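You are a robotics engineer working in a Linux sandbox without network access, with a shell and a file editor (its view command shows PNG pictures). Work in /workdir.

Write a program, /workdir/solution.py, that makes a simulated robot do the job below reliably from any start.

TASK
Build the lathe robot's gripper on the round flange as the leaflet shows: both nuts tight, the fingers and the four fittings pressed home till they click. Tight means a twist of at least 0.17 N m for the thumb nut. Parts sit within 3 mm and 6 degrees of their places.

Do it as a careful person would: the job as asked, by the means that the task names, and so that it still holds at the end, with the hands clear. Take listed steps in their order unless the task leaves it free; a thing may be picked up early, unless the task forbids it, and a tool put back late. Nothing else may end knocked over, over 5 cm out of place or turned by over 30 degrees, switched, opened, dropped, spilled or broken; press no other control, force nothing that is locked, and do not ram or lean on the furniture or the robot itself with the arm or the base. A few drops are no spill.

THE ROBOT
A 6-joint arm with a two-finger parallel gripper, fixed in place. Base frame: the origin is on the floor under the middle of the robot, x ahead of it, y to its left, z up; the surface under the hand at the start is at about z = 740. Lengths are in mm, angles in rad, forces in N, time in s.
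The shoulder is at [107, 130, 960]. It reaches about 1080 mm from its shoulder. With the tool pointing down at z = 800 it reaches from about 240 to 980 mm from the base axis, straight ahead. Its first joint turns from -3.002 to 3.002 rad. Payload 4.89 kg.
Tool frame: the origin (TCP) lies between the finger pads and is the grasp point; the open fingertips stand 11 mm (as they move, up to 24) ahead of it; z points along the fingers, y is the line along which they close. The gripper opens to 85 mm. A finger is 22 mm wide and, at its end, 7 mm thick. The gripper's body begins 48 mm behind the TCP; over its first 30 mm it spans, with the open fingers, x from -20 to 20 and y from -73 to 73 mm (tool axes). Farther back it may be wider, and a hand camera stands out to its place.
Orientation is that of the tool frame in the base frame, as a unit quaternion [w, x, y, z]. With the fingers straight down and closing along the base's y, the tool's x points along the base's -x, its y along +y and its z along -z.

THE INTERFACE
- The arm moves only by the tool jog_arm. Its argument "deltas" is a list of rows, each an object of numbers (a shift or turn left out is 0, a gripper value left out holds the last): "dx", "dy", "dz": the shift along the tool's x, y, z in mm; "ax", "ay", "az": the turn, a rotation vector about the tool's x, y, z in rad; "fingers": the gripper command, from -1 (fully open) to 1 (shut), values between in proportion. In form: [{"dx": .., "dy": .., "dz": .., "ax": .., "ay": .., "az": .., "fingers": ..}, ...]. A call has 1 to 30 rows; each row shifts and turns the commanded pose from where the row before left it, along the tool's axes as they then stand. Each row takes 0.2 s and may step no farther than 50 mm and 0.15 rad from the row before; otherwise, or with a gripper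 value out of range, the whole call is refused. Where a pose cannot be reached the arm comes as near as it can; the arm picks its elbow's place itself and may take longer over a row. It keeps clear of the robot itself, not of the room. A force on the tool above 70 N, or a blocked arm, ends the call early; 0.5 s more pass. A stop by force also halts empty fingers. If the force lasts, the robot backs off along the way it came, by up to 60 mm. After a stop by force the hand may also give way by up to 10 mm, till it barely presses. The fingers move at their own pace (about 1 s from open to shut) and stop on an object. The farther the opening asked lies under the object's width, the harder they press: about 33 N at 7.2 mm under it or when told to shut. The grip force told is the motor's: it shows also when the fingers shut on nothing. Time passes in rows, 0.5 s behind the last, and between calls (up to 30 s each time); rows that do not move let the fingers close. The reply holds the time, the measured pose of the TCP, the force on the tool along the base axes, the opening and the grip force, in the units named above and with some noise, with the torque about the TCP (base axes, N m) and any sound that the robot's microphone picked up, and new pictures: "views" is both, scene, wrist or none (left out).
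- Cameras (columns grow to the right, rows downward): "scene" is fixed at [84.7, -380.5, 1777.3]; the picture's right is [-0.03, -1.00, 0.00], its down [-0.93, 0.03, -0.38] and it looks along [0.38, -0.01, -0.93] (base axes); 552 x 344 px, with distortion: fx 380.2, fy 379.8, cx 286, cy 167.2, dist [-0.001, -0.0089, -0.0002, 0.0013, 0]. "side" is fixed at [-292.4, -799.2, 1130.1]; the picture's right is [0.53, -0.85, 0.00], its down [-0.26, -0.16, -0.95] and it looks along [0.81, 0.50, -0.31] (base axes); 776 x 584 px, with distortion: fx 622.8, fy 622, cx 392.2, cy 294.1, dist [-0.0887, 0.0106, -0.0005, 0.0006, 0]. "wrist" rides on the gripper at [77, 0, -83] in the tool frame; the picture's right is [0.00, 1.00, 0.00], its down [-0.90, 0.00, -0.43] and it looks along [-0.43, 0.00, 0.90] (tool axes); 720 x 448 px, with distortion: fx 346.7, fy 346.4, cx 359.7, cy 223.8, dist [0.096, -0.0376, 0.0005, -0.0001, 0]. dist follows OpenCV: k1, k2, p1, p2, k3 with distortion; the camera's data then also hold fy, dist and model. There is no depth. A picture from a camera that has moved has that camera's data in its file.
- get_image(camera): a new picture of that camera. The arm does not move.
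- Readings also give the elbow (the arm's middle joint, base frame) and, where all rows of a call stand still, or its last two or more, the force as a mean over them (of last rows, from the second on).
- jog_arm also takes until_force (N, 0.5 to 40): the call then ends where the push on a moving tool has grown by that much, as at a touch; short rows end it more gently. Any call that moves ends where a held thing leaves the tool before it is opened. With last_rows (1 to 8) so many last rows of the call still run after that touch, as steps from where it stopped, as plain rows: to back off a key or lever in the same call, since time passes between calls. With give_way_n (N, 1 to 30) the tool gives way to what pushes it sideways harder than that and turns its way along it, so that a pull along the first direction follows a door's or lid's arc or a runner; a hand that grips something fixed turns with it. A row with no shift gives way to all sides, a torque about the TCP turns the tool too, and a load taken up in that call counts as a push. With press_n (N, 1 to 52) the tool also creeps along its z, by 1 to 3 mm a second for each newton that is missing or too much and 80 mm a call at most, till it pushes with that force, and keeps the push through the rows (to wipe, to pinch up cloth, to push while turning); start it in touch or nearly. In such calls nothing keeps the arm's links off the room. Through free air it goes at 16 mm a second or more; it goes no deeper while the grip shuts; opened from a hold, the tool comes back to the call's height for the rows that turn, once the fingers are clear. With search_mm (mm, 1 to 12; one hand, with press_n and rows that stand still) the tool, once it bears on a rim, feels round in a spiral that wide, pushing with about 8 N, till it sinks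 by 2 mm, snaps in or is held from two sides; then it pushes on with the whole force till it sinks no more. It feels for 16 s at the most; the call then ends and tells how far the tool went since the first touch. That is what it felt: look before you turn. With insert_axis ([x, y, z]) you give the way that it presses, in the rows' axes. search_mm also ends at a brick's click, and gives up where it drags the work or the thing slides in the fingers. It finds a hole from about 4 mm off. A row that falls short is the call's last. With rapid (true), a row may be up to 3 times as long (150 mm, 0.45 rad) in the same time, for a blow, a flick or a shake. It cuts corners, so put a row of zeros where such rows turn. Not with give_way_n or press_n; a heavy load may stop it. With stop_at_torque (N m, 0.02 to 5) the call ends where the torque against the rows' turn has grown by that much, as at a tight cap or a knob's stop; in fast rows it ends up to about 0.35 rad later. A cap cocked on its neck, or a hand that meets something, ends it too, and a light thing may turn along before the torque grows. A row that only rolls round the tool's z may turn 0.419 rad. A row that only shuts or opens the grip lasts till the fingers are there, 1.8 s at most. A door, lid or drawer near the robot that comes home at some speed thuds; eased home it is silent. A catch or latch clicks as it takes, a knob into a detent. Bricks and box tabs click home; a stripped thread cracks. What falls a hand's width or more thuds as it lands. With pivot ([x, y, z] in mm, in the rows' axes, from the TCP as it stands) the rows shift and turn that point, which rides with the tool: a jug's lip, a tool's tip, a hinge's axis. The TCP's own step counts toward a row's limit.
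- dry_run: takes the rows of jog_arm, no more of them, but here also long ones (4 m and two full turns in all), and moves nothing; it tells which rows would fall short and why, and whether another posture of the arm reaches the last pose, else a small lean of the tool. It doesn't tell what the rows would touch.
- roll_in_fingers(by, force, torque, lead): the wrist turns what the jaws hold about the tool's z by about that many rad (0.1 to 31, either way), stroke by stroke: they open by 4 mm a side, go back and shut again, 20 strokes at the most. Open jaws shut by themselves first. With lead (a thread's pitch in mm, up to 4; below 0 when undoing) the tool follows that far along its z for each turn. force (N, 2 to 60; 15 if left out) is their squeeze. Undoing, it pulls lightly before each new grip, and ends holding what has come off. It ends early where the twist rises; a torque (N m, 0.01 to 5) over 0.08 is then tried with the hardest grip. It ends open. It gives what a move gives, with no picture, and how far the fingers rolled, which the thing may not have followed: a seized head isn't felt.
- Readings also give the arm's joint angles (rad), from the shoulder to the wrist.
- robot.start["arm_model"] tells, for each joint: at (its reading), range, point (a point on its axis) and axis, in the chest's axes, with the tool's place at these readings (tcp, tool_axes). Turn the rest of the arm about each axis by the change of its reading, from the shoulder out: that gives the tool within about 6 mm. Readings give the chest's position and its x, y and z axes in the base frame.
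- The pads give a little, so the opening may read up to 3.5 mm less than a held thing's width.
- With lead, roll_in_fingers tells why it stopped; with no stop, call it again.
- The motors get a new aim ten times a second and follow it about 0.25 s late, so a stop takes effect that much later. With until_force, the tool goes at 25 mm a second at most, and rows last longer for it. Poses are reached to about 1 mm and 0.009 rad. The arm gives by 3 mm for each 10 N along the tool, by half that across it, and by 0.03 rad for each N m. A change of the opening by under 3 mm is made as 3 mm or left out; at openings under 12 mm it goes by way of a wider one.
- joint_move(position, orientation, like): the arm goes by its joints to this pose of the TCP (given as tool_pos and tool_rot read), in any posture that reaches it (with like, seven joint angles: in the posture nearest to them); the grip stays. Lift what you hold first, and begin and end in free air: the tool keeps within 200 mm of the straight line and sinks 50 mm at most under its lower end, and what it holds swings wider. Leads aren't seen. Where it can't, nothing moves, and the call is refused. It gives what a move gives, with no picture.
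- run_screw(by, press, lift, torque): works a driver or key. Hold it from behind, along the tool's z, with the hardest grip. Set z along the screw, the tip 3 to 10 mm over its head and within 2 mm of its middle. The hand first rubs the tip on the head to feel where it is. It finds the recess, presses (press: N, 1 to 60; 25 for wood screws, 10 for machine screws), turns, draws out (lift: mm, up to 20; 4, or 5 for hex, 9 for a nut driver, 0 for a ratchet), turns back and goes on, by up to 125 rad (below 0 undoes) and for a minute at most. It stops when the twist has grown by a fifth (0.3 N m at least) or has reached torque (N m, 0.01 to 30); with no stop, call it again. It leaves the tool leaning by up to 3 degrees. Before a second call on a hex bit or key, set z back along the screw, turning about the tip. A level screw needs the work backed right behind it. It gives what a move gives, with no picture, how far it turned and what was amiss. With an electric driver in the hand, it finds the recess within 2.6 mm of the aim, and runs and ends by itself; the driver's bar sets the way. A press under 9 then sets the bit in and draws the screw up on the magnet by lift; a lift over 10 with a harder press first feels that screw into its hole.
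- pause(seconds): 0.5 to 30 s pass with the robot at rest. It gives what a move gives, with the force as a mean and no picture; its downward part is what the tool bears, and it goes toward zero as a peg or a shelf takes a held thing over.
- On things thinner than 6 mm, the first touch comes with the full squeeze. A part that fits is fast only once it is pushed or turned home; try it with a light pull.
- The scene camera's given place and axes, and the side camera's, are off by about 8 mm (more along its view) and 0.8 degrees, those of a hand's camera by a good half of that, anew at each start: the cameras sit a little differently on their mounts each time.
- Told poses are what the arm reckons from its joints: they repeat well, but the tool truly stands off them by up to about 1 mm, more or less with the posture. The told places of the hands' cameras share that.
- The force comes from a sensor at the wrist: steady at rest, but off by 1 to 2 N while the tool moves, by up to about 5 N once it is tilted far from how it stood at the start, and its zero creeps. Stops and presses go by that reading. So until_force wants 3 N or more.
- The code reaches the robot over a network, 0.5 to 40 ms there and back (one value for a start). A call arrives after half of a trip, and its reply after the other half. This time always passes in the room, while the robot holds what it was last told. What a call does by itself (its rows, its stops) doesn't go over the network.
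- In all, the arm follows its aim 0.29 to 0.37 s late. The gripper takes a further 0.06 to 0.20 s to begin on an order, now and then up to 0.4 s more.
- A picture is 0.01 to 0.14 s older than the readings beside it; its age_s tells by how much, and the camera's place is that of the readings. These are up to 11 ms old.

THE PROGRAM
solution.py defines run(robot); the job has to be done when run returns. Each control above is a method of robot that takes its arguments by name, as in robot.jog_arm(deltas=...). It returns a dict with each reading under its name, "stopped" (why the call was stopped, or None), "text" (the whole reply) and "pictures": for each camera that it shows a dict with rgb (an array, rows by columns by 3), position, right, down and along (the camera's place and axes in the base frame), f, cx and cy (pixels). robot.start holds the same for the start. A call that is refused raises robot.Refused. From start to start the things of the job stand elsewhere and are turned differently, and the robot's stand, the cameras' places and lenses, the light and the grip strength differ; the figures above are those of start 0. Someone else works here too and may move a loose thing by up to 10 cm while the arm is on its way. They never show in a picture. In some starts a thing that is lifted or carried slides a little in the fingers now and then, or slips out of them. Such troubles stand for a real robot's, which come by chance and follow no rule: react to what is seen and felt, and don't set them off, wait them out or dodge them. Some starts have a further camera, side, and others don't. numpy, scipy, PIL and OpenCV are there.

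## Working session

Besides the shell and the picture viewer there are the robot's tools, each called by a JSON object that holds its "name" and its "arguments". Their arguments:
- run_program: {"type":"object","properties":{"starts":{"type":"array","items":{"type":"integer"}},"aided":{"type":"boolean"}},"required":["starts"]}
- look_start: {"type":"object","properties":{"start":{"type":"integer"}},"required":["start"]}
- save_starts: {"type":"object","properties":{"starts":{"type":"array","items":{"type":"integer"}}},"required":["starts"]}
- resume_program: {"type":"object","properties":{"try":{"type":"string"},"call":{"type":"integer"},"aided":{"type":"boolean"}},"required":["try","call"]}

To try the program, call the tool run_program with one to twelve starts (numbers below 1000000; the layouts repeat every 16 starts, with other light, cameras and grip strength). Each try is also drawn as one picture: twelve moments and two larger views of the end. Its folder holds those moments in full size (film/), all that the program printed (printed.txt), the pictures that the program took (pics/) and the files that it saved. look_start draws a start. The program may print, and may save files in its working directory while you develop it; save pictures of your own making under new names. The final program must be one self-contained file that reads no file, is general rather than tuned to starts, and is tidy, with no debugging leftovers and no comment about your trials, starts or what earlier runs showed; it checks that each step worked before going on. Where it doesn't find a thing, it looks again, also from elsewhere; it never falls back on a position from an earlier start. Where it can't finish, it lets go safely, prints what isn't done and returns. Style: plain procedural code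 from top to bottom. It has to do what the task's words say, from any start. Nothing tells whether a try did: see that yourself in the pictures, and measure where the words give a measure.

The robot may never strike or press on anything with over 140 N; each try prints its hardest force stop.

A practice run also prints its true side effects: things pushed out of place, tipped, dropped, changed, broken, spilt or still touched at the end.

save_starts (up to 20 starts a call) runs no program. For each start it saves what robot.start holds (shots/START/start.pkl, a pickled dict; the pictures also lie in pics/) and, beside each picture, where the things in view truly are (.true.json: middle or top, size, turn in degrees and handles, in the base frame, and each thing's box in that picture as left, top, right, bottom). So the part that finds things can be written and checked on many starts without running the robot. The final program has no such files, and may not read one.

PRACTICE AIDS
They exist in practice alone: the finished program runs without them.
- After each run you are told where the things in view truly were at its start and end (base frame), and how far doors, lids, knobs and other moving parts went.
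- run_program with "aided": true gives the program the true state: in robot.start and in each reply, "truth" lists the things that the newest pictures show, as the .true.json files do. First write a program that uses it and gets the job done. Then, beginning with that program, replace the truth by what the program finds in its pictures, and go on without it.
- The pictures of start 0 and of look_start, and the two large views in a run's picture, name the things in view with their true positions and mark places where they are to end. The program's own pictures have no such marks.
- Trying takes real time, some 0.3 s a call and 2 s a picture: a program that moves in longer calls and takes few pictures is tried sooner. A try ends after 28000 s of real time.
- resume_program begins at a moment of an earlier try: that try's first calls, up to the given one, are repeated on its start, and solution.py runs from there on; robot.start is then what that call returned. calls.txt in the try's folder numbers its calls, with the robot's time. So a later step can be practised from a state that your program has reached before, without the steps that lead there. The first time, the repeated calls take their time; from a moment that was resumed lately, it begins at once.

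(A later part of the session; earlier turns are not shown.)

{"name": "run_program", "arguments": {"starts": [176,177,178,179,180,181,182,183]}}

```text
start 176: the program ran to its end; ended at 1642 s after 867 calls; force stops 0; side effects: none; picture: runs/030_start176/film.png
truly, at the start (base frame, mm): coil spring middle [528.0, -79.0, 747.0], turned -7.0 degrees; cylinder housing middle [425.0, -221.0, 755.0], turned -149.0 degrees; piston middle [775.0, -152.0, 758.0], turned -176.0 degrees; jaw guide middle [615.0, -212.0, 752.0], turned 60.0 degrees; brass wedge middle [757.0, -221.0, 748.0], turned 81.0 degrees; cover plate middle [652.0, 4.0, 744.0], turned -56.0 degrees; sliding jaw middle [592.0, -337.0, 761.0], turned 31.0 degrees; grip pad middle [361.0, -371.0, 756.0], turned 38.0 degrees; sliding jaw middle [309.0, -510.0, 761.0], turned -20.0 degrees; grip pad middle [127.0, -534.0, 756.0], turned -129.0 degrees; gripper finger middle [400.0, -697.0, 764.0], turned 105.0 degrees; thumb nut middle [410.0, -419.0, 756.0], turned 38.0 degrees; gripper finger middle [330.0, -695.0, 764.0], turned -152.0 degrees; thumb nut middle [224.0, -561.0, 756.0], turned -13.0 degrees; red air valve middle [407.0, -607.0, 760.0], turned -120.0 degrees; brass nozzle middle [394.0, -560.0, 784.0], turned -135.0 degrees
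truly, at the end (base frame, mm): coil spring middle [487.0, -346.0, 783.0], turned -52.0 degrees; cylinder housing middle [488.0, -346.0, 791.0], turned 45.0 degrees; piston middle [488.0, -346.0, 808.0], turned 153.0 degrees; jaw guide middle [487.0, -346.0, 818.0], turned 45.0 degrees; brass wedge middle [487.0, -346.0, 820.0], turned 45.0 degrees; cover plate middle [488.0, -346.0, 834.0], turned 45.0 degrees; sliding jaw middle [472.0, -361.0, 833.0], turned -135.0 degrees; grip pad middle [475.0, -359.0, 874.0], turned -135.0 degrees; sliding jaw middle [502.0, -332.0, 833.0], turned 45.0 degrees; grip pad middle [499.0, -335.0, 874.0], turned 45.0 degrees; gripper finger middle [471.0, -363.0, 862.0], turned -136.0 degrees; thumb nut middle [451.0, -383.0, 854.0], turned -107.0 degrees; gripper finger middle [504.0, -330.0, 862.0], turned 45.0 degrees; thumb nut middle [525.0, -310.0, 854.0], turned -71.0 degrees; red air valve middle [429.0, -332.0, 783.0], turned -119.0 degrees; brass nozzle middle [547.0, -360.0, 802.0], turned 102.0 degrees
The gripper is built.

start 177: the program ran to its end; ended at 1594 s after 836 calls; force stops 0; side effects: none; picture: runs/030_start177/film.png
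truly, at the start (base frame, mm): coil spring middle [647.0, -321.0, 747.0], turned -129.0 degrees; cylinder housing middle [640.0, -144.0, 755.0], turned 178.0 degrees; piston middle [842.0, -281.0, 758.0], turned 1.0 degrees; jaw guide middle [435.0, -229.0, 752.0], turned 3.0 degrees; brass wedge middle [706.0, -51.0, 748.0], turned 46.0 degrees; cover plate middle [838.0, -180.0, 744.0], turned 41.0 degrees; sliding jaw middle [495.0, -621.0, 761.0], turned 138.0 degrees; grip pad middle [590.0, -493.0, 756.0], turned -171.0 degrees; sliding jaw middle [286.0, -579.0, 761.0], turned 94.0 degrees; grip pad middle [223.0, -380.0, 756.0], turned 126.0 degrees; gripper finger middle [373.0, -400.0, 764.0], turned -66.0 degrees; thumb nut middle [300.0, -700.0, 756.0], turned -137.0 degrees; gripper finger middle [526.0, -713.0, 764.0], turned -43.0 degrees; thumb nut middle [139.0, -544.0, 756.0], turned -39.0 degrees; red air valve middle [436.0, -360.0, 760.0], turned -56.0 degrees; brass nozzle middle [430.0, -596.0, 784.0], turned -135.0 degrees
truly, at the end (base frame, mm): coil spring middle [524.0, -382.0, 783.0], turned -96.0 degrees; cylinder housing middle [523.0, -381.0, 791.0], turned 45.0 degrees; piston middle [524.0, -382.0, 808.0], turned -13.0 degrees; jaw guide middle [523.0, -381.0, 818.0], turned -135.0 degrees; brass wedge middle [523.0, -382.0, 820.0], turned -135.0 degrees; cover plate middle [524.0, -382.0, 834.0], turned -135.0 degrees; sliding jaw middle [508.0, -397.0, 833.0], turned -135.0 degrees; grip pad middle [510.0, -395.0, 874.0], turned -134.0 degrees; sliding jaw middle [539.0, -366.0, 833.0], turned 45.0 degrees; grip pad middle [536.0, -369.0, 874.0], turned 45.0 degrees; gripper finger middle [506.0, -398.0, 862.0], turned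 -135.0 degrees; thumb nut middle [487.0, -418.0, 854.0], turned -58.0 degrees; gripper finger middle [540.0, -365.0, 862.0], turned 45.0 degrees; thumb nut middle [560.0, -345.0, 854.0], turned -99.0 degrees; red air valve middle [464.0, -368.0, 783.0], turned -102.0 degrees; brass nozzle middle [583.0, -396.0, 802.0], turned -104.0 degrees
The gripper is built.

start 178: the program ran to its end; ended at 1600 s after 865 calls; force stops 0; side effects: none; picture: runs/030_start178/film.png
truly, at the start (base frame, mm): coil spring middle [960.0, -294.0, 747.0], turned -51.0 degrees; cylinder housing middle [596.0, -162.0, 755.0], turned 61.0 degrees; piston middle [821.0, -172.0, 758.0], turned 171.0 degrees; jaw guide middle [446.0, -312.0, 752.0], turned -153.0 degrees; brass wedge middle [779.0, -342.0, 748.0], turned 22.0 degrees; cover plate middle [681.0, -294.0, 744.0], turned -129.0 degrees; sliding jaw middle [334.0, -620.0, 761.0], turned 138.0 degrees; grip pad middle [610.0, -752.0, 756.0], turned 5.0 degrees; sliding jaw middle [476.0, -533.0, 761.0], turned -176.0 degrees; grip pad middle [243.0, -572.0, 756.0], turned 78.0 degrees; gripper finger middle [648.0, -505.0, 764.0], turned -7.0 degrees; thumb nut middle [543.0, -529.0, 756.0], turned 168.0 degrees; gripper finger middle [414.0, -433.0, 764.0], turned 131.0 degrees; thumb nut middle [263.0, -699.0, 756.0], turned 30.0 degrees; red air valve middle [542.0, -262.0, 760.0], turned 92.0 degrees; brass nozzle middle [465.0, -631.0, 784.0], turned -135.0 degrees
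truly, at the end (base frame, mm): coil spring middle [559.0, -418.0, 783.0], turned -126.0 degrees; cylinder housing middle [558.0, -417.0, 791.0], turned 45.0 degrees; piston middle [558.0, -417.0, 808.0], turned 151.0 degrees; jaw guide middle [559.0, -417.0, 818.0], turned 44.0 degrees; brass wedge middle [558.0, -417.0, 820.0], turned -136.0 degrees; cover plate middle [559.0, -417.0, 834.0], turned -135.0 degrees; sliding jaw middle [543.0, -432.0, 833.0], turned -136.0 degrees; grip pad middle [570.0, -405.0, 874.0], turned 45.0 degrees; sliding jaw middle [573.0, -403.0, 833.0], turned 45.0 degrees; grip pad middle [545.0, -430.0, 874.0], turned -135.0 degrees; gripper finger middle [541.0, -434.0, 862.0], turned -135.0 degrees; thumb nut middle [522.0, -454.0, 854.0], turned 137.0 degrees; gripper finger middle [575.0, -401.0, 862.0], turned 45.0 degrees; thumb nut middle [595.0, -380.0, 854.0], turned -31.0 degrees; red air valve middle [499.0, -403.0, 783.0], turned 77.0 degrees; brass nozzle middle [618.0, -431.0, 802.0], turned -8.0 degrees
The gripper is built.

start 179: the program ran to its end; ended at 1265 s after 663 calls; force stops 0; side effects: none; picture: runs/030_start179/film.png
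truly, at the start (base frame, mm): coil spring middle [547.0, -152.0, 747.0], turned 147.0 degrees; cylinder housing middle [755.0, 28.0, 755.0], turned 85.0 degrees; piston middle [483.0, -197.0, 758.0], turned 81.0 degrees; jaw guide middle [688.0, -185.0, 752.0], turned -33.0 degrees; brass wedge middle [822.0, -134.0, 748.0], turned 78.0 degrees; cover plate middle [911.0, -237.0, 744.0], turned 125.0 degrees; sliding jaw middle [566.0, -451.0, 761.0], turned -124.0 degrees; grip pad middle [238.0, -601.0, 756.0], turned -44.0 degrees; sliding jaw middle [168.0, -531.0, 761.0], turned -41.0 degrees; grip pad middle [288.0, -382.0, 756.0], turned 99.0 degrees; gripper finger middle [343.0, -253.0, 764.0], turned 107.0 degrees; thumb nut middle [418.0, -380.0, 756.0], turned 173.0 degrees; gripper finger middle [468.0, -630.0, 764.0], turned -116.0 degrees; thumb nut middle [464.0, -423.0, 756.0], turned -41.0 degrees; red air valve middle [746.0, -389.0, 760.0], turned -104.0 degrees; brass nozzle middle [465.0, -560.0, 784.0], turned -135.0 degrees
truly, at the end (base frame, mm): coil spring middle [558.0, -346.0, 783.0], turned 175.0 degrees; cylinder housing middle [558.0, -347.0, 791.0], turned 45.0 degrees; piston middle [558.0, -346.0, 808.0], turned 82.0 degrees; jaw guide middle [558.0, -347.0, 818.0], turned -135.0 degrees; brass wedge middle [559.0, -346.0, 820.0], turned 45.0 degrees; cover plate middle [559.0, -347.0, 834.0], turned 45.0 degrees; sliding jaw middle [543.0, -362.0, 833.0], turned -135.0 degrees; grip pad middle [570.0, -334.0, 874.0], turned 45.0 degrees; sliding jaw middle [573.0, -331.0, 833.0], turned 45.0 degrees; grip pad middle [546.0, -359.0, 874.0], turned -136.0 degrees; gripper finger middle [542.0, -363.0, 862.0], turned -135.0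 degrees; thumb nut middle [595.0, -310.0, 854.0], turned -126.0 degrees; gripper finger middle [575.0, -330.0, 862.0], turned 45.0 degrees; thumb nut middle [522.0, -383.0, 854.0], turned -84.0 degrees; red air valve middle [499.0, -332.0, 783.0], turned -106.0 degrees; brass nozzle middle [618.0, -361.0, 802.0], turned -121.0 degrees
The gripper is built.

start 180: the program ran to its end; ended at 1801 s after 974 calls; force stops 0; side effects: none; picture: runs/030_start180/film.png
truly, at the start (base frame, mm): coil spring middle [710.0, -285.0, 747.0], turned -114.0 degrees; cylinder housing middle [967.0, -156.0, 755.0], turned -159.0 degrees; piston middle [829.0, -160.0, 758.0], turned 154.0 degrees; jaw guide middle [840.0, -347.0, 752.0], turned -81.0 degrees; brass wedge middle [894.0, -98.0, 748.0], turned 92.0 degrees; cover plate middle [586.0, -341.0, 744.0], turned 8.0 degrees; sliding jaw middle [533.0, -801.0, 761.0], turned 52.0 degrees; grip pad middle [467.0, -734.0, 756.0], turned -151.0 degrees; sliding jaw middle [364.0, -581.0, 761.0], turned 138.0 degrees; grip pad middle [691.0, -626.0, 756.0], turned -157.0 degrees; gripper finger middle [730.0, -187.0, 764.0], turned -149.0 degrees; thumb nut middle [402.0, -618.0, 756.0], turned 150.0 degrees; gripper finger middle [479.0, -548.0, 764.0], turned 171.0 degrees; thumb nut middle [478.0, -427.0, 756.0], turned -68.0 degrees; red air valve middle [649.0, -800.0, 760.0], turned 60.0 degrees; brass nozzle middle [606.0, -631.0, 784.0], turned -135.0 degrees
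truly, at the end (base frame, mm): coil spring middle [699.0, -418.0, 783.0], turned -69.0 degrees; cylinder housing middle [700.0, -418.0, 791.0], turned -135.0 degrees; piston middle [700.0, -418.0, 808.0], turned 126.0 degrees; jaw guide middle [701.0, -417.0, 818.0], turned -135.0 degrees; brass wedge middle [700.0, -417.0, 820.0], turned -135.0 degrees; cover plate middle [699.0, -417.0, 834.0], turned 45.0 degrees; sliding jaw middle [716.0, -402.0, 833.0], turned 45.0 degrees; grip pad middle [712.0, -405.0, 874.0], turned 45.0 degrees; sliding jaw middle [685.0, -432.0, 833.0], turned -135.0 degrees; grip pad middle [687.0, -430.0, 874.0], turned -135.0 degrees; gripper finger middle [717.0, -400.0, 862.0], turned 45.0 degrees; thumb nut middle [737.0, -380.0, 854.0], turned -134.0 degrees; gripper finger middle [684.0, -434.0, 862.0], turned -135.0 degrees; thumb nut middle [663.0, -454.0, 854.0], turned -159.0 degrees; red air valve middle [641.0, -403.0, 783.0], turned 74.0 degrees; brass nozzle middle [759.0, -431.0, 802.0], turned -120.0 degrees
The gripper is built.

start 181: the program ran to its end; ended at 1533 s after 790 calls; force stops 0; side effects: none; picture: runs/030_start181/film.png
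truly, at the start (base frame, mm): coil spring middle [776.0, -172.0, 747.0], turned -41.0 degrees; cylinder housing middle [497.0, -182.0, 755.0], turned -178.0 degrees; piston middle [813.0, -109.0, 758.0], turned 99.0 degrees; jaw guide middle [606.0, 10.0, 752.0], turned -49.0 degrees; brass wedge middle [683.0, -117.0, 748.0], turned 63.0 degrees; cover plate middle [645.0, -289.0, 744.0], turned 86.0 degrees; sliding jaw middle [273.0, -370.0, 761.0], turned -150.0 degrees; grip pad middle [386.0, -351.0, 756.0], turned 118.0 degrees; sliding jaw middle [151.0, -587.0, 761.0], turned -70.0 degrees; grip pad middle [345.0, -408.0, 756.0], turned 80.0 degrees; gripper finger middle [566.0, -433.0, 764.0], turned 47.0 degrees; thumb nut middle [405.0, -478.0, 756.0], turned 56.0 degrees; gripper finger middle [295.0, -427.0, 764.0], turned 65.0 degrees; thumb nut middle [239.0, -573.0, 756.0], turned -82.0 degrees; red air valve middle [612.0, -400.0, 760.0], turned 95.0 degrees; brass nozzle middle [394.0, -560.0, 784.0], turned -135.0 degrees
truly, at the end (base frame, mm): coil spring middle [488.0, -347.0, 783.0], turned -89.0 degrees; cylinder housing middle [487.0, -346.0, 791.0], turned -135.0 degrees; piston middle [488.0, -346.0, 808.0], turned 56.0 degrees; jaw guide middle [489.0, -347.0, 818.0], turned -135.0 degrees; brass wedge middle [488.0, -347.0, 820.0], turned -135.0 degrees; cover plate middle [488.0, -347.0, 834.0], turned 45.0 degrees; sliding jaw middle [473.0, -362.0, 833.0], turned -135.0 degrees; grip pad middle [500.0, -335.0, 874.0], turned 45.0 degrees; sliding jaw middle [502.0, -332.0, 833.0], turned 45.0 degrees; grip pad middle [476.0, -359.0, 874.0], turned -136.0 degrees; gripper finger middle [504.0, -331.0, 862.0], turned 45.0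 degrees; thumb nut middle [525.0, -310.0, 854.0], turned 164.0 degrees; gripper finger middle [472.0, -363.0, 862.0], turned -135.0 degrees; thumb nut middle [451.0, -383.0, 854.0], turned -143.0 degrees; red air valve middle [429.0, -332.0, 783.0], turned 81.0 degrees; brass nozzle middle [547.0, -360.0, 802.0], turned -105.0 degrees
The gripper is built.

start 182: the program ran to its end; ended at 1814 s after 961 calls; force stops 0; side effects: none; picture: runs/030_start182/film.png
truly, at the start (base frame, mm): coil spring middle [705.0, -401.0, 747.0], turned 67.0 degrees; cylinder housing middle [734.0, -260.0, 755.0], turned 9.0 degrees; piston middle [1025.0, -276.0, 758.0], turned -56.0 degrees; jaw guide middle [945.0, -111.0, 752.0], turned 130.0 degrees; brass wedge middle [846.0, -111.0, 748.0], turned 26.0 degrees; cover plate middle [868.0, -385.0, 744.0], turned 170.0 degrees; sliding jaw middle [536.0, -722.0, 761.0], turned 13.0 degrees; grip pad middle [471.0, -615.0, 756.0], turned -65.0 degrees; sliding jaw middle [607.0, -609.0, 761.0], turned -108.0 degrees; grip pad middle [564.0, -561.0, 756.0], turned -74.0 degrees; gripper finger middle [452.0, -331.0, 764.0], turned -29.0 degrees; thumb nut middle [585.0, -655.0, 756.0], turned -78.0 degrees; gripper finger middle [754.0, -487.0, 764.0], turned -40.0 degrees; thumb nut middle [444.0, -491.0, 756.0], turned -141.0 degrees; red air valve middle [642.0, -320.0, 760.0], turned -177.0 degrees; brass nozzle middle [501.0, -666.0, 784.0], turned -135.0 degrees
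truly, at the end (base frame, mm): cylinder housing middle [595.0, -452.0, 791.0], turned -135.0 degrees; piston middle [595.0, -452.0, 808.0], turned -98.0 degrees; jaw guide middle [595.0, -453.0, 818.0], turned 45.0 degrees; brass wedge middle [594.0, -453.0, 820.0], turned -135.0 degrees; cover plate middle [594.0, -453.0, 834.0], turned 45.0 degrees; sliding jaw middle [609.0, -437.0, 833.0], turned 45.0 degrees; grip pad middle [583.0, -465.0, 874.0], turned -135.0 degrees; sliding jaw middle [580.0, -468.0, 833.0], turned -135.0 degrees; grip pad middle [607.0, -440.0, 874.0], turned 45.0 degrees; gripper finger middle [611.0, -436.0, 862.0], turned 45.0 degrees; thumb nut middle [557.0, -489.0, 854.0], turned -166.0 degrees; gripper finger middle [578.0, -469.0, 862.0], turned -135.0 degrees; thumb nut middle [631.0, -416.0, 854.0], turned 121.0 degrees; red air valve middle [535.0, -438.0, 783.0], turned -28.0 degrees; brass nozzle middle [654.0, -466.0, 802.0], turned -120.0 degrees; blue air valve middle [580.0, -393.0, 783.0], turned -68.0 degrees
The gripper is built.

start 183: the program ran to its end; ended at 636 s after 385 calls; force stops 0; side effects: none; picture: runs/030_start183/film.png
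truly, at the start (base frame, mm): coil spring middle [706.0, -270.0, 747.0], turned 41.0 degrees; cylinder housing middle [1024.0, -275.0, 755.0], turned 87.0 degrees; piston middle [668.0, -210.0, 758.0], turned 132.0 degrees; jaw guide middle [812.0, 62.0, 752.0], turned 94.0 degrees; brass wedge middle [909.0, -81.0, 748.0], turned 87.0 degrees; cover plate middle [726.0, -83.0, 744.0], turned 17.0 degrees; sliding jaw middle [479.0, -375.0, 761.0], turned -73.0 degrees; grip pad middle [625.0, -501.0, 756.0], turned 99.0 degrees; sliding jaw middle [438.0, -328.0, 761.0], turned -119.0 degrees; grip pad middle [372.0, -358.0, 756.0], turned -107.0 degrees; gripper finger middle [494.0, -148.0, 764.0], turned -126.0 degrees; thumb nut middle [540.0, -647.0, 756.0], turned -167.0 degrees; gripper finger middle [313.0, -626.0, 764.0], turned 101.0 degrees; thumb nut middle [309.0, -370.0, 756.0], turned 30.0 degrees; red air valve middle [593.0, -465.0, 760.0], turned 98.0 degrees; brass nozzle middle [500.0, -525.0, 784.0], turned -135.0 degrees
truly, at the end (base frame, mm): coil spring middle [594.0, -311.0, 783.0], turned -169.0 degrees; cylinder housing middle [594.0, -311.0, 791.0], turned -135.0 degrees; piston middle [619.0, -555.0, 764.0], turned 69.0 degrees; jaw guide middle [812.0, 62.0, 752.0], turned 94.0 degrees; brass wedge middle [909.0, -81.0, 748.0], turned 87.0 degrees; cover plate middle [726.0, -83.0, 744.0], turned 17.0 degrees; sliding jaw middle [479.0, -375.0, 761.0], turned -73.0 degrees; grip pad middle [625.0, -501.0, 756.0], turned 99.0 degrees; sliding jaw middle [438.0, -328.0, 761.0], turned -119.0 degrees; grip pad middle [372.0, -358.0, 756.0], turned -107.0 degrees; gripper finger middle [494.0, -148.0, 764.0], turned -126.0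 degrees; thumb nut middle [540.0, -647.0, 756.0], turned -167.0 degrees; gripper finger middle [313.0, -626.0, 764.0], turned 101.0 degrees; thumb nut middle [309.0, -370.0, 756.0], turned 30.0 degrees; red air valve middle [535.0, -297.0, 783.0], turned -128.0 degrees; brass nozzle middle [653.0, -325.0, 802.0], turned -120.0 degrees
Not done: the piston could not be picked up. Still to fit: piston, jaw guide, wedge, jaw, jaw, cover, nut, nut, finger, finger, pad, pad.
```

```bash
cd /workdir && ls && ls runs 2>/dev/null | tail -5 && cat dev/ev.sh
```

```text
run 023 drops(mixed incl leaflet/rack/part) 128-135
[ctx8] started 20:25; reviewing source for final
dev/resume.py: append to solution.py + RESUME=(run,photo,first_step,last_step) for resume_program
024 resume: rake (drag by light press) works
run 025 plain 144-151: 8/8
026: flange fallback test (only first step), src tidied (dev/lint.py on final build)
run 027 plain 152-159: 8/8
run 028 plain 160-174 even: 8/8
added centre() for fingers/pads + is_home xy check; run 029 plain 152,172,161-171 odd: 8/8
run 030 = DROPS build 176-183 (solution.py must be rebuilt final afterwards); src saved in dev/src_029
dev
pics
runs
shots
solution.py
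src
start0
030_start179
030_start180
030_start181
030_start182
030_start183
#!/bin/bash
# events of a run batch: ev.sh 014
for d in /workdir/runs/$1_start*; do echo "== $(basename $d)"; grep "SLIPPED\|GONE\|SHIFT\|DRAG\|RETRY\|NOT AS\|TAKE AGAIN\|NO CLICK\|BAD WIDTH\|END\|TROUBLE\|PUT BACK\|ON THE WAY\|DROP\|DRAW\|COLLECT\|Error" $d/log.txt | tr -s ' ' | cut -c1-110 | uniq -c | sed 's/^ *1 //; s/^ *//' | paste -sd';'; done
```

```bash
cd /workdir && bash dev/ev.sh 030 && tail -40 runs/030_start183/log.txt | cut -c1-200; ls runs/030_start183 runs/030_start183/film
```

```text
== 030_start176
DROP orange fitting over;SLIPPED orange fitting [31.4 51.05 52.2 ] [307.59 85.33 -31. ];SHIFT orange fitting 13.96 [ 220. -150. -36.] 1.0 [31.5 60. ];NOT AS IT WAS orange fitting;SHIFT orange fitting 13.96 [ 220. -150. -36.] 1.0 [31.24 60. ];DROP brass nozzle over;SLIPPED brass nozzle [-32.45 52.16 56.31] [217.82 85.3 -31. ];SHIFT brass nozzle 15.95 [-480. 10. -36.] 1.0 [53.63 40.01];DROP cover over;SLIPPED cover [ -0.03 0.17 103.7 ] [-363.61 -132.6 -36. ];DROP nut rack;SLIPPED nut [290.24 66.46 -6.6 ] [107.4 -3.64 -36. ];SHIFT nut 14.29 [ 224.06 -145.74 -25.03] 0.0 [40.01 50. ];SHIFT nut 21.94 [ 240. -150. -36.] 1.0 [40.01 50. ];DROP finger leaflet;SLIPPED finger [-151.28 206.94 38.8 ] [357.89 134.35 -36. ];END 1642.1 real 1482 rss 369
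== 030_start177
NOT AS IT WAS housing;SHIFT housing 56.0 [-500. -50. -36.] 1.0 [0.81 0.81];GONE housing;DROP piston over;SLIPPED piston [ 0.38 0.62 54.5 ] [-296.54 152.9 -36. ];DROP jaw rack;SLIPPED jaw [246.13 65.02 -5.81] [307.65 -28.66 -36. ];SHIFT jaw 24.0 [280. -70. -36.] 1.0 [36.99 60. ];DROP nut over;SLIPPED nut [ 51.7 0.91 104.1 ] [383.22 67.03 -36. ];SHIFT nut 21.94 [280. -70. -36.] 1.0 [42.63 60. ];SHIFT finger 28.0 [240. -70. -36.] 1.0 [10.03 10.03];DROP finger over;SLIPPED finger [ 8.98 -7.93 153.7 ] [239.04 -70.16 -36. ];SHIFT finger 24.0 [240. -70. -36.] 1.0 [29.95 60. ];END 1593.9 real 1457 rss 424
== 030_start178
DROP brass nozzle over;SLIPPED brass nozzle [-32.35 50.87 89.6 ] [217.78 84.65 -31. ];SHIFT brass nozzle 12.26 [-400. -130. -36.] 1.0 [41.83 50. ];SLIPPED brass nozzle [-120.84 157.81 5. ] [-120.88 157.7 -26.22];SHIFT brass nozzle 12.26 [-400. -130. -36.] 1.0 [43.63 50. ];SHIFT spring 21.04 [-480. -70. -36.] 1.0 [10.03 10.03];DROP wedge leaflet;SLIPPED wedge [ 43.13 215.72 23.3 ] [-208.44 102.73 -36. ];DROP jaw over;SLIPPED jaw [ 80.18 11.96 104. ] [140.04 22.53 -36. ];SHIFT jaw 24.0 [ 480. -150. -36.] 1.0 [36.99 60. ];DROP jaw over;SLIPPED jaw [-20.98 -0.05 104.79] [ 480.99 -149.86 -36. ];SHIFT jaw 16.0 [-300. -150. -36.] 1.0 [37.8 60. ];SHIFT pad 26.0 [460. 30. -36.] 1.0 [10.03 10.03];END 1600.4 real 1379 rss 397
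== 030_start179
DROP pad leaflet;SLIPPED pad [-142.53 203.56 23.09] [406.86 -46.89 -36. ];SHIFT pad 18.3 [-240. 70. -36.] 1.0 [40.01 50. ];NOT AS IT WAS pad;SHIFT pad 18.3 [-240. 70. -36.] 1.0 [50. 40.01];END 1265.5 real 1212 rss 317
== 030_start180
DROP orange fitting over;SLIPPED orange fitting [31.88 53.01 25.7 ] [308.1 85.07 -31. ];TAKE AGAIN orange fitting;SHIFT red valve 15.95 [500. -50. -36.] 1.0 [20.02 20.02];SHIFT housing 56.0 [500. -50. -36.] 1.0 [10.03 10.03];DROP jaw guide over;SLIPPED jaw guide [ 0.12 -0.27 103.6 ] [-147.9 49.66 -36. ];SHIFT jaw guide 56.0 [489.79 -44.09 27. ] 0.0 [39.66 50. ];SHIFT jaw guide 56.0 [500. -50. -36.] 1.0 [50. 40.01];NOT AS IT WAS jaw guide;SHIFT jaw guide 56.0 [500. -50. -36.] 1.0 [50. 40.01];NOT AS IT WAS jaw guide;SHIFT jaw guide 56.0 [500. -50. -36.] 1.0 [50. 40.01];NOT AS IT WAS jaw guide;SHIFT jaw guide 56.0 [500. -50. -36.] 1.0 [50. 40.01];SHIFT jaw guide 56.0 [510.21 -55.91 27. ] 0.0 [40.01 50. ];SHIFT jaw guide 56.0 [500. -50. -36.] 1.0 [50. 40.01];DROP wedge over;SLIPPED wedge [ 0.04 0.48 79.1 ] [-362.98 -88.02 -36. ];SHIFT jaw 13.9 [500. -50. -36.] 1.0 [10.03 10.03];DRAW OUT 2.92;DROP pad over;SLIPPED pad [ 16.61 0.56 142.72] [154.85 140.76 -36. ];SHIFT pad 26.0 [240. -70. -36.] 1.0 [30.01 60. ];GONE pad;SHIFT pad 26.0 [220. -90. -4.7] -1.0 [40.01 50. ];END 1801.4 real 1579 rss 412
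== 030_start181
DROP housing over;SLIPPED housing [ -0.16 0.46 101.1 ] [-122.53 -110.07 -36. ];SHIFT housing 56.0 [-180. -150. -36.] 1.0 [11.96 0.81];DROP nut table;SLIPPED nut [102.33 16.37 73.9 ] [152.11 34.57 -36. ];SHIFT nut 14.29 [ 395.94 -145.76 -25.03] 0.0 [39.72 50. ];SHIFT nut 21.94 [ 380. -150. -36.] 1.0 [40.01 50. ];SHIFT finger 28.0 [-240. 70. -36.] 1.0 [0.81 0.81];SHIFT pad 26.0 [ 260. -150. -36.] 1.0 [10.03 10.03];END 1532.8 real 1440 rss 367
== 030_start182
DROP red valve over;SLIPPED red valve [ -8.07 -53.85 25.2 ] [-127.58 -60.16 -36. ];SHIFT red valve 15.95 [ 260. -150. -36.] 1.0 [38.27 50. ];DROP blue valve over;SLIPPED blue valve [-31.83 -51.9 25.7 ] [ 43.3 102.92 -36. ];TAKE AGAIN blue valve;DROP housing table;SLIPPED housing [-161.23 -25.74 -6.1 ] [-234.71 -37.19 -36. ];SHIFT piston 9.97 [-260. -50. -36.] 1.0 [30.01 30.01];SLIPPED cover [-240.97 145.62 -6.3 ] [-240.49 146.07 -36. ];SLIPPED nut [ 60.24 -7.3 103.3 ] [133.21 -79.72 -36. ];SHIFT nut 14.29 [ 255.93 -154.29 -25.03] 0.0 [40.01 50. ];SHIFT nut 21.94 [ 240. -150. -36.] 1.0 [40.01 50. ];PUT BACK;DROP finger over;SLIPPED finger [-11.11 -54.23 113. ] [ 14.55 -183.02 -36. ];SHIFT finger 24.0 [ 180. -150. -36.] 1.0 [40.01 50. ];SHIFT pad 26.0 [ 200. -130. -36.] 1.0 [0.81 0.81];END 1814.1 real 1526 rss 398
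== 030_start183
DROP red valve part;SLIPPED red valve [280.75 204.68 7.9 ] [109.81 107.96 -36. ];SHIFT red valve 15.95 [ 536.8 -179.7 -28.02] 0.0 [0.81 0.81];SHIFT red valve 15.95 [ 520. -170. -36.] 1.0 [50. 40.01];DRAG housing [-103.92 60. 0. ];DROP piston leaflet;SLIPPED piston [151.71 206.31 24.8 ] [-123.62 -18.9 -36. ];SHIFT piston 9.97 [ 400. -130. -36.] 1.0 [33.23 60. ];NOT AS IT WAS piston;TROUBLE the piston could not be picked up ;END 636.1 real 587 rss 360
    585.6 [ 622.4 -541.5  845.5] [-1.1, 0.7, 0.7] 18.2  
photo 89
    587.9 [ 622.7 -541.3  943. ] [-0.3, -0.2, -0.6] 18.2  
    589.1 [ 629.7 -548.9  943.3] [-1.4, 1.0, -0.2] 18.2  
photo 90
  # first piston 89 [159.98 191.95 -18.25] -0.8 found 0.39 ['piston/0.0/-137:0.40 piston/-0.4/70:0.32 finger/1.0/-132:0.30', 'piston/0.0/-135:0.16 piston/1.0/0:0.15 piston/-0.4/118:0.13', 'piston/0.0/
SHIFT piston 9.97 [ 400. -130.  -36.] 1.0 [33.23 60.  ]
    593.9 [ 629.7 -548.7  943.4] [-1.2, 1.2, 0.3] 18.2  
    598.2 [ 646.3 -512.7  943. ] [-0.6, -2.0, 2.0] 18.2  
    599.7 [ 646.4 -512.5  806. ] [-0.2, -1.7, 1.2] 18.2  
photo 91
  # last piston 91 [160.39 190.75 -18.25] -3.4 found 0.23 0.86
NOT AS IT WAS piston
    604.1 [ 647.1 -511.9 1014.6] [-0.4, -1.7, 0.9] 18.2  
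    606.0 [ 644.  -285.6 1015. ] [-0.2, 0.6, -0.1] 18.2  
photo 92
    610.2 [ 557.3 -271.  1015.3] [0.3, 0.4, 0.3] 18.2  
    611.1 [ 557.6 -270.8 1013.1] [-0.3, 0.2, -0.2] 18.2  
photo 93
    612.1 [ 557.1 -270.7 1014. ] [-0.1, 0.1, 0.0] 18.2  
    616.1 [ 571.1 -359.  1014.1] [-0.4, 1.2, -0.2] 18.2  
photo 94
    620.6 [ 517.  -235.  1014.6] [-0.8, 0.7, -0.7] 18.2  
    621.6 [ 517.5 -235.1  974.2] [-0.9, 1.0, -0.8] 18.2  
photo 95
    625.4 [770.3   7.6 972.7] [-1.1, 1.1, -0.6] 18.2  
    626.2 [770.3   7.6 972.6] [-1.0, 1.3, -0.6] 18.2  
photo 96
    628.2 [916.4 -68.9 972.4] [-0.6, 0.4, -0.6] 18.2  
    629.0 [916.7 -68.6 949. ] [-0.5, 0.1, 0.2] 18.2  
photo 97
photo 98
photo 99
photo 100
  # any piston 100 [ 81.17 550.61 -45.73] 141.2 found 0.42 0.59
TROUBLE the piston could not be picked up 
    633.2 [ 916.4  -68.6 1016.5] [-0.2, 0.2, -0.1] 18.2  
    636.1 [ 528.  -244.8 1017.2] [0.1, 0.8, -0.3] 18.2  
photo 101
END 636.1 real 587 rss 360
runs/030_start183:
calls.txt
film
film.png
log.txt
pics
printed.txt
sheet0.jpg
solution.py
views.pkl

runs/030_start183/film:
00_0s.png
01_22s.png
02_64s.png
03_93s.png
04_123s.png
05_157s.png
06_213s.png
07_266s.png
08_331s.png
09_415s.png
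10_544s.png
11_636s.png
```

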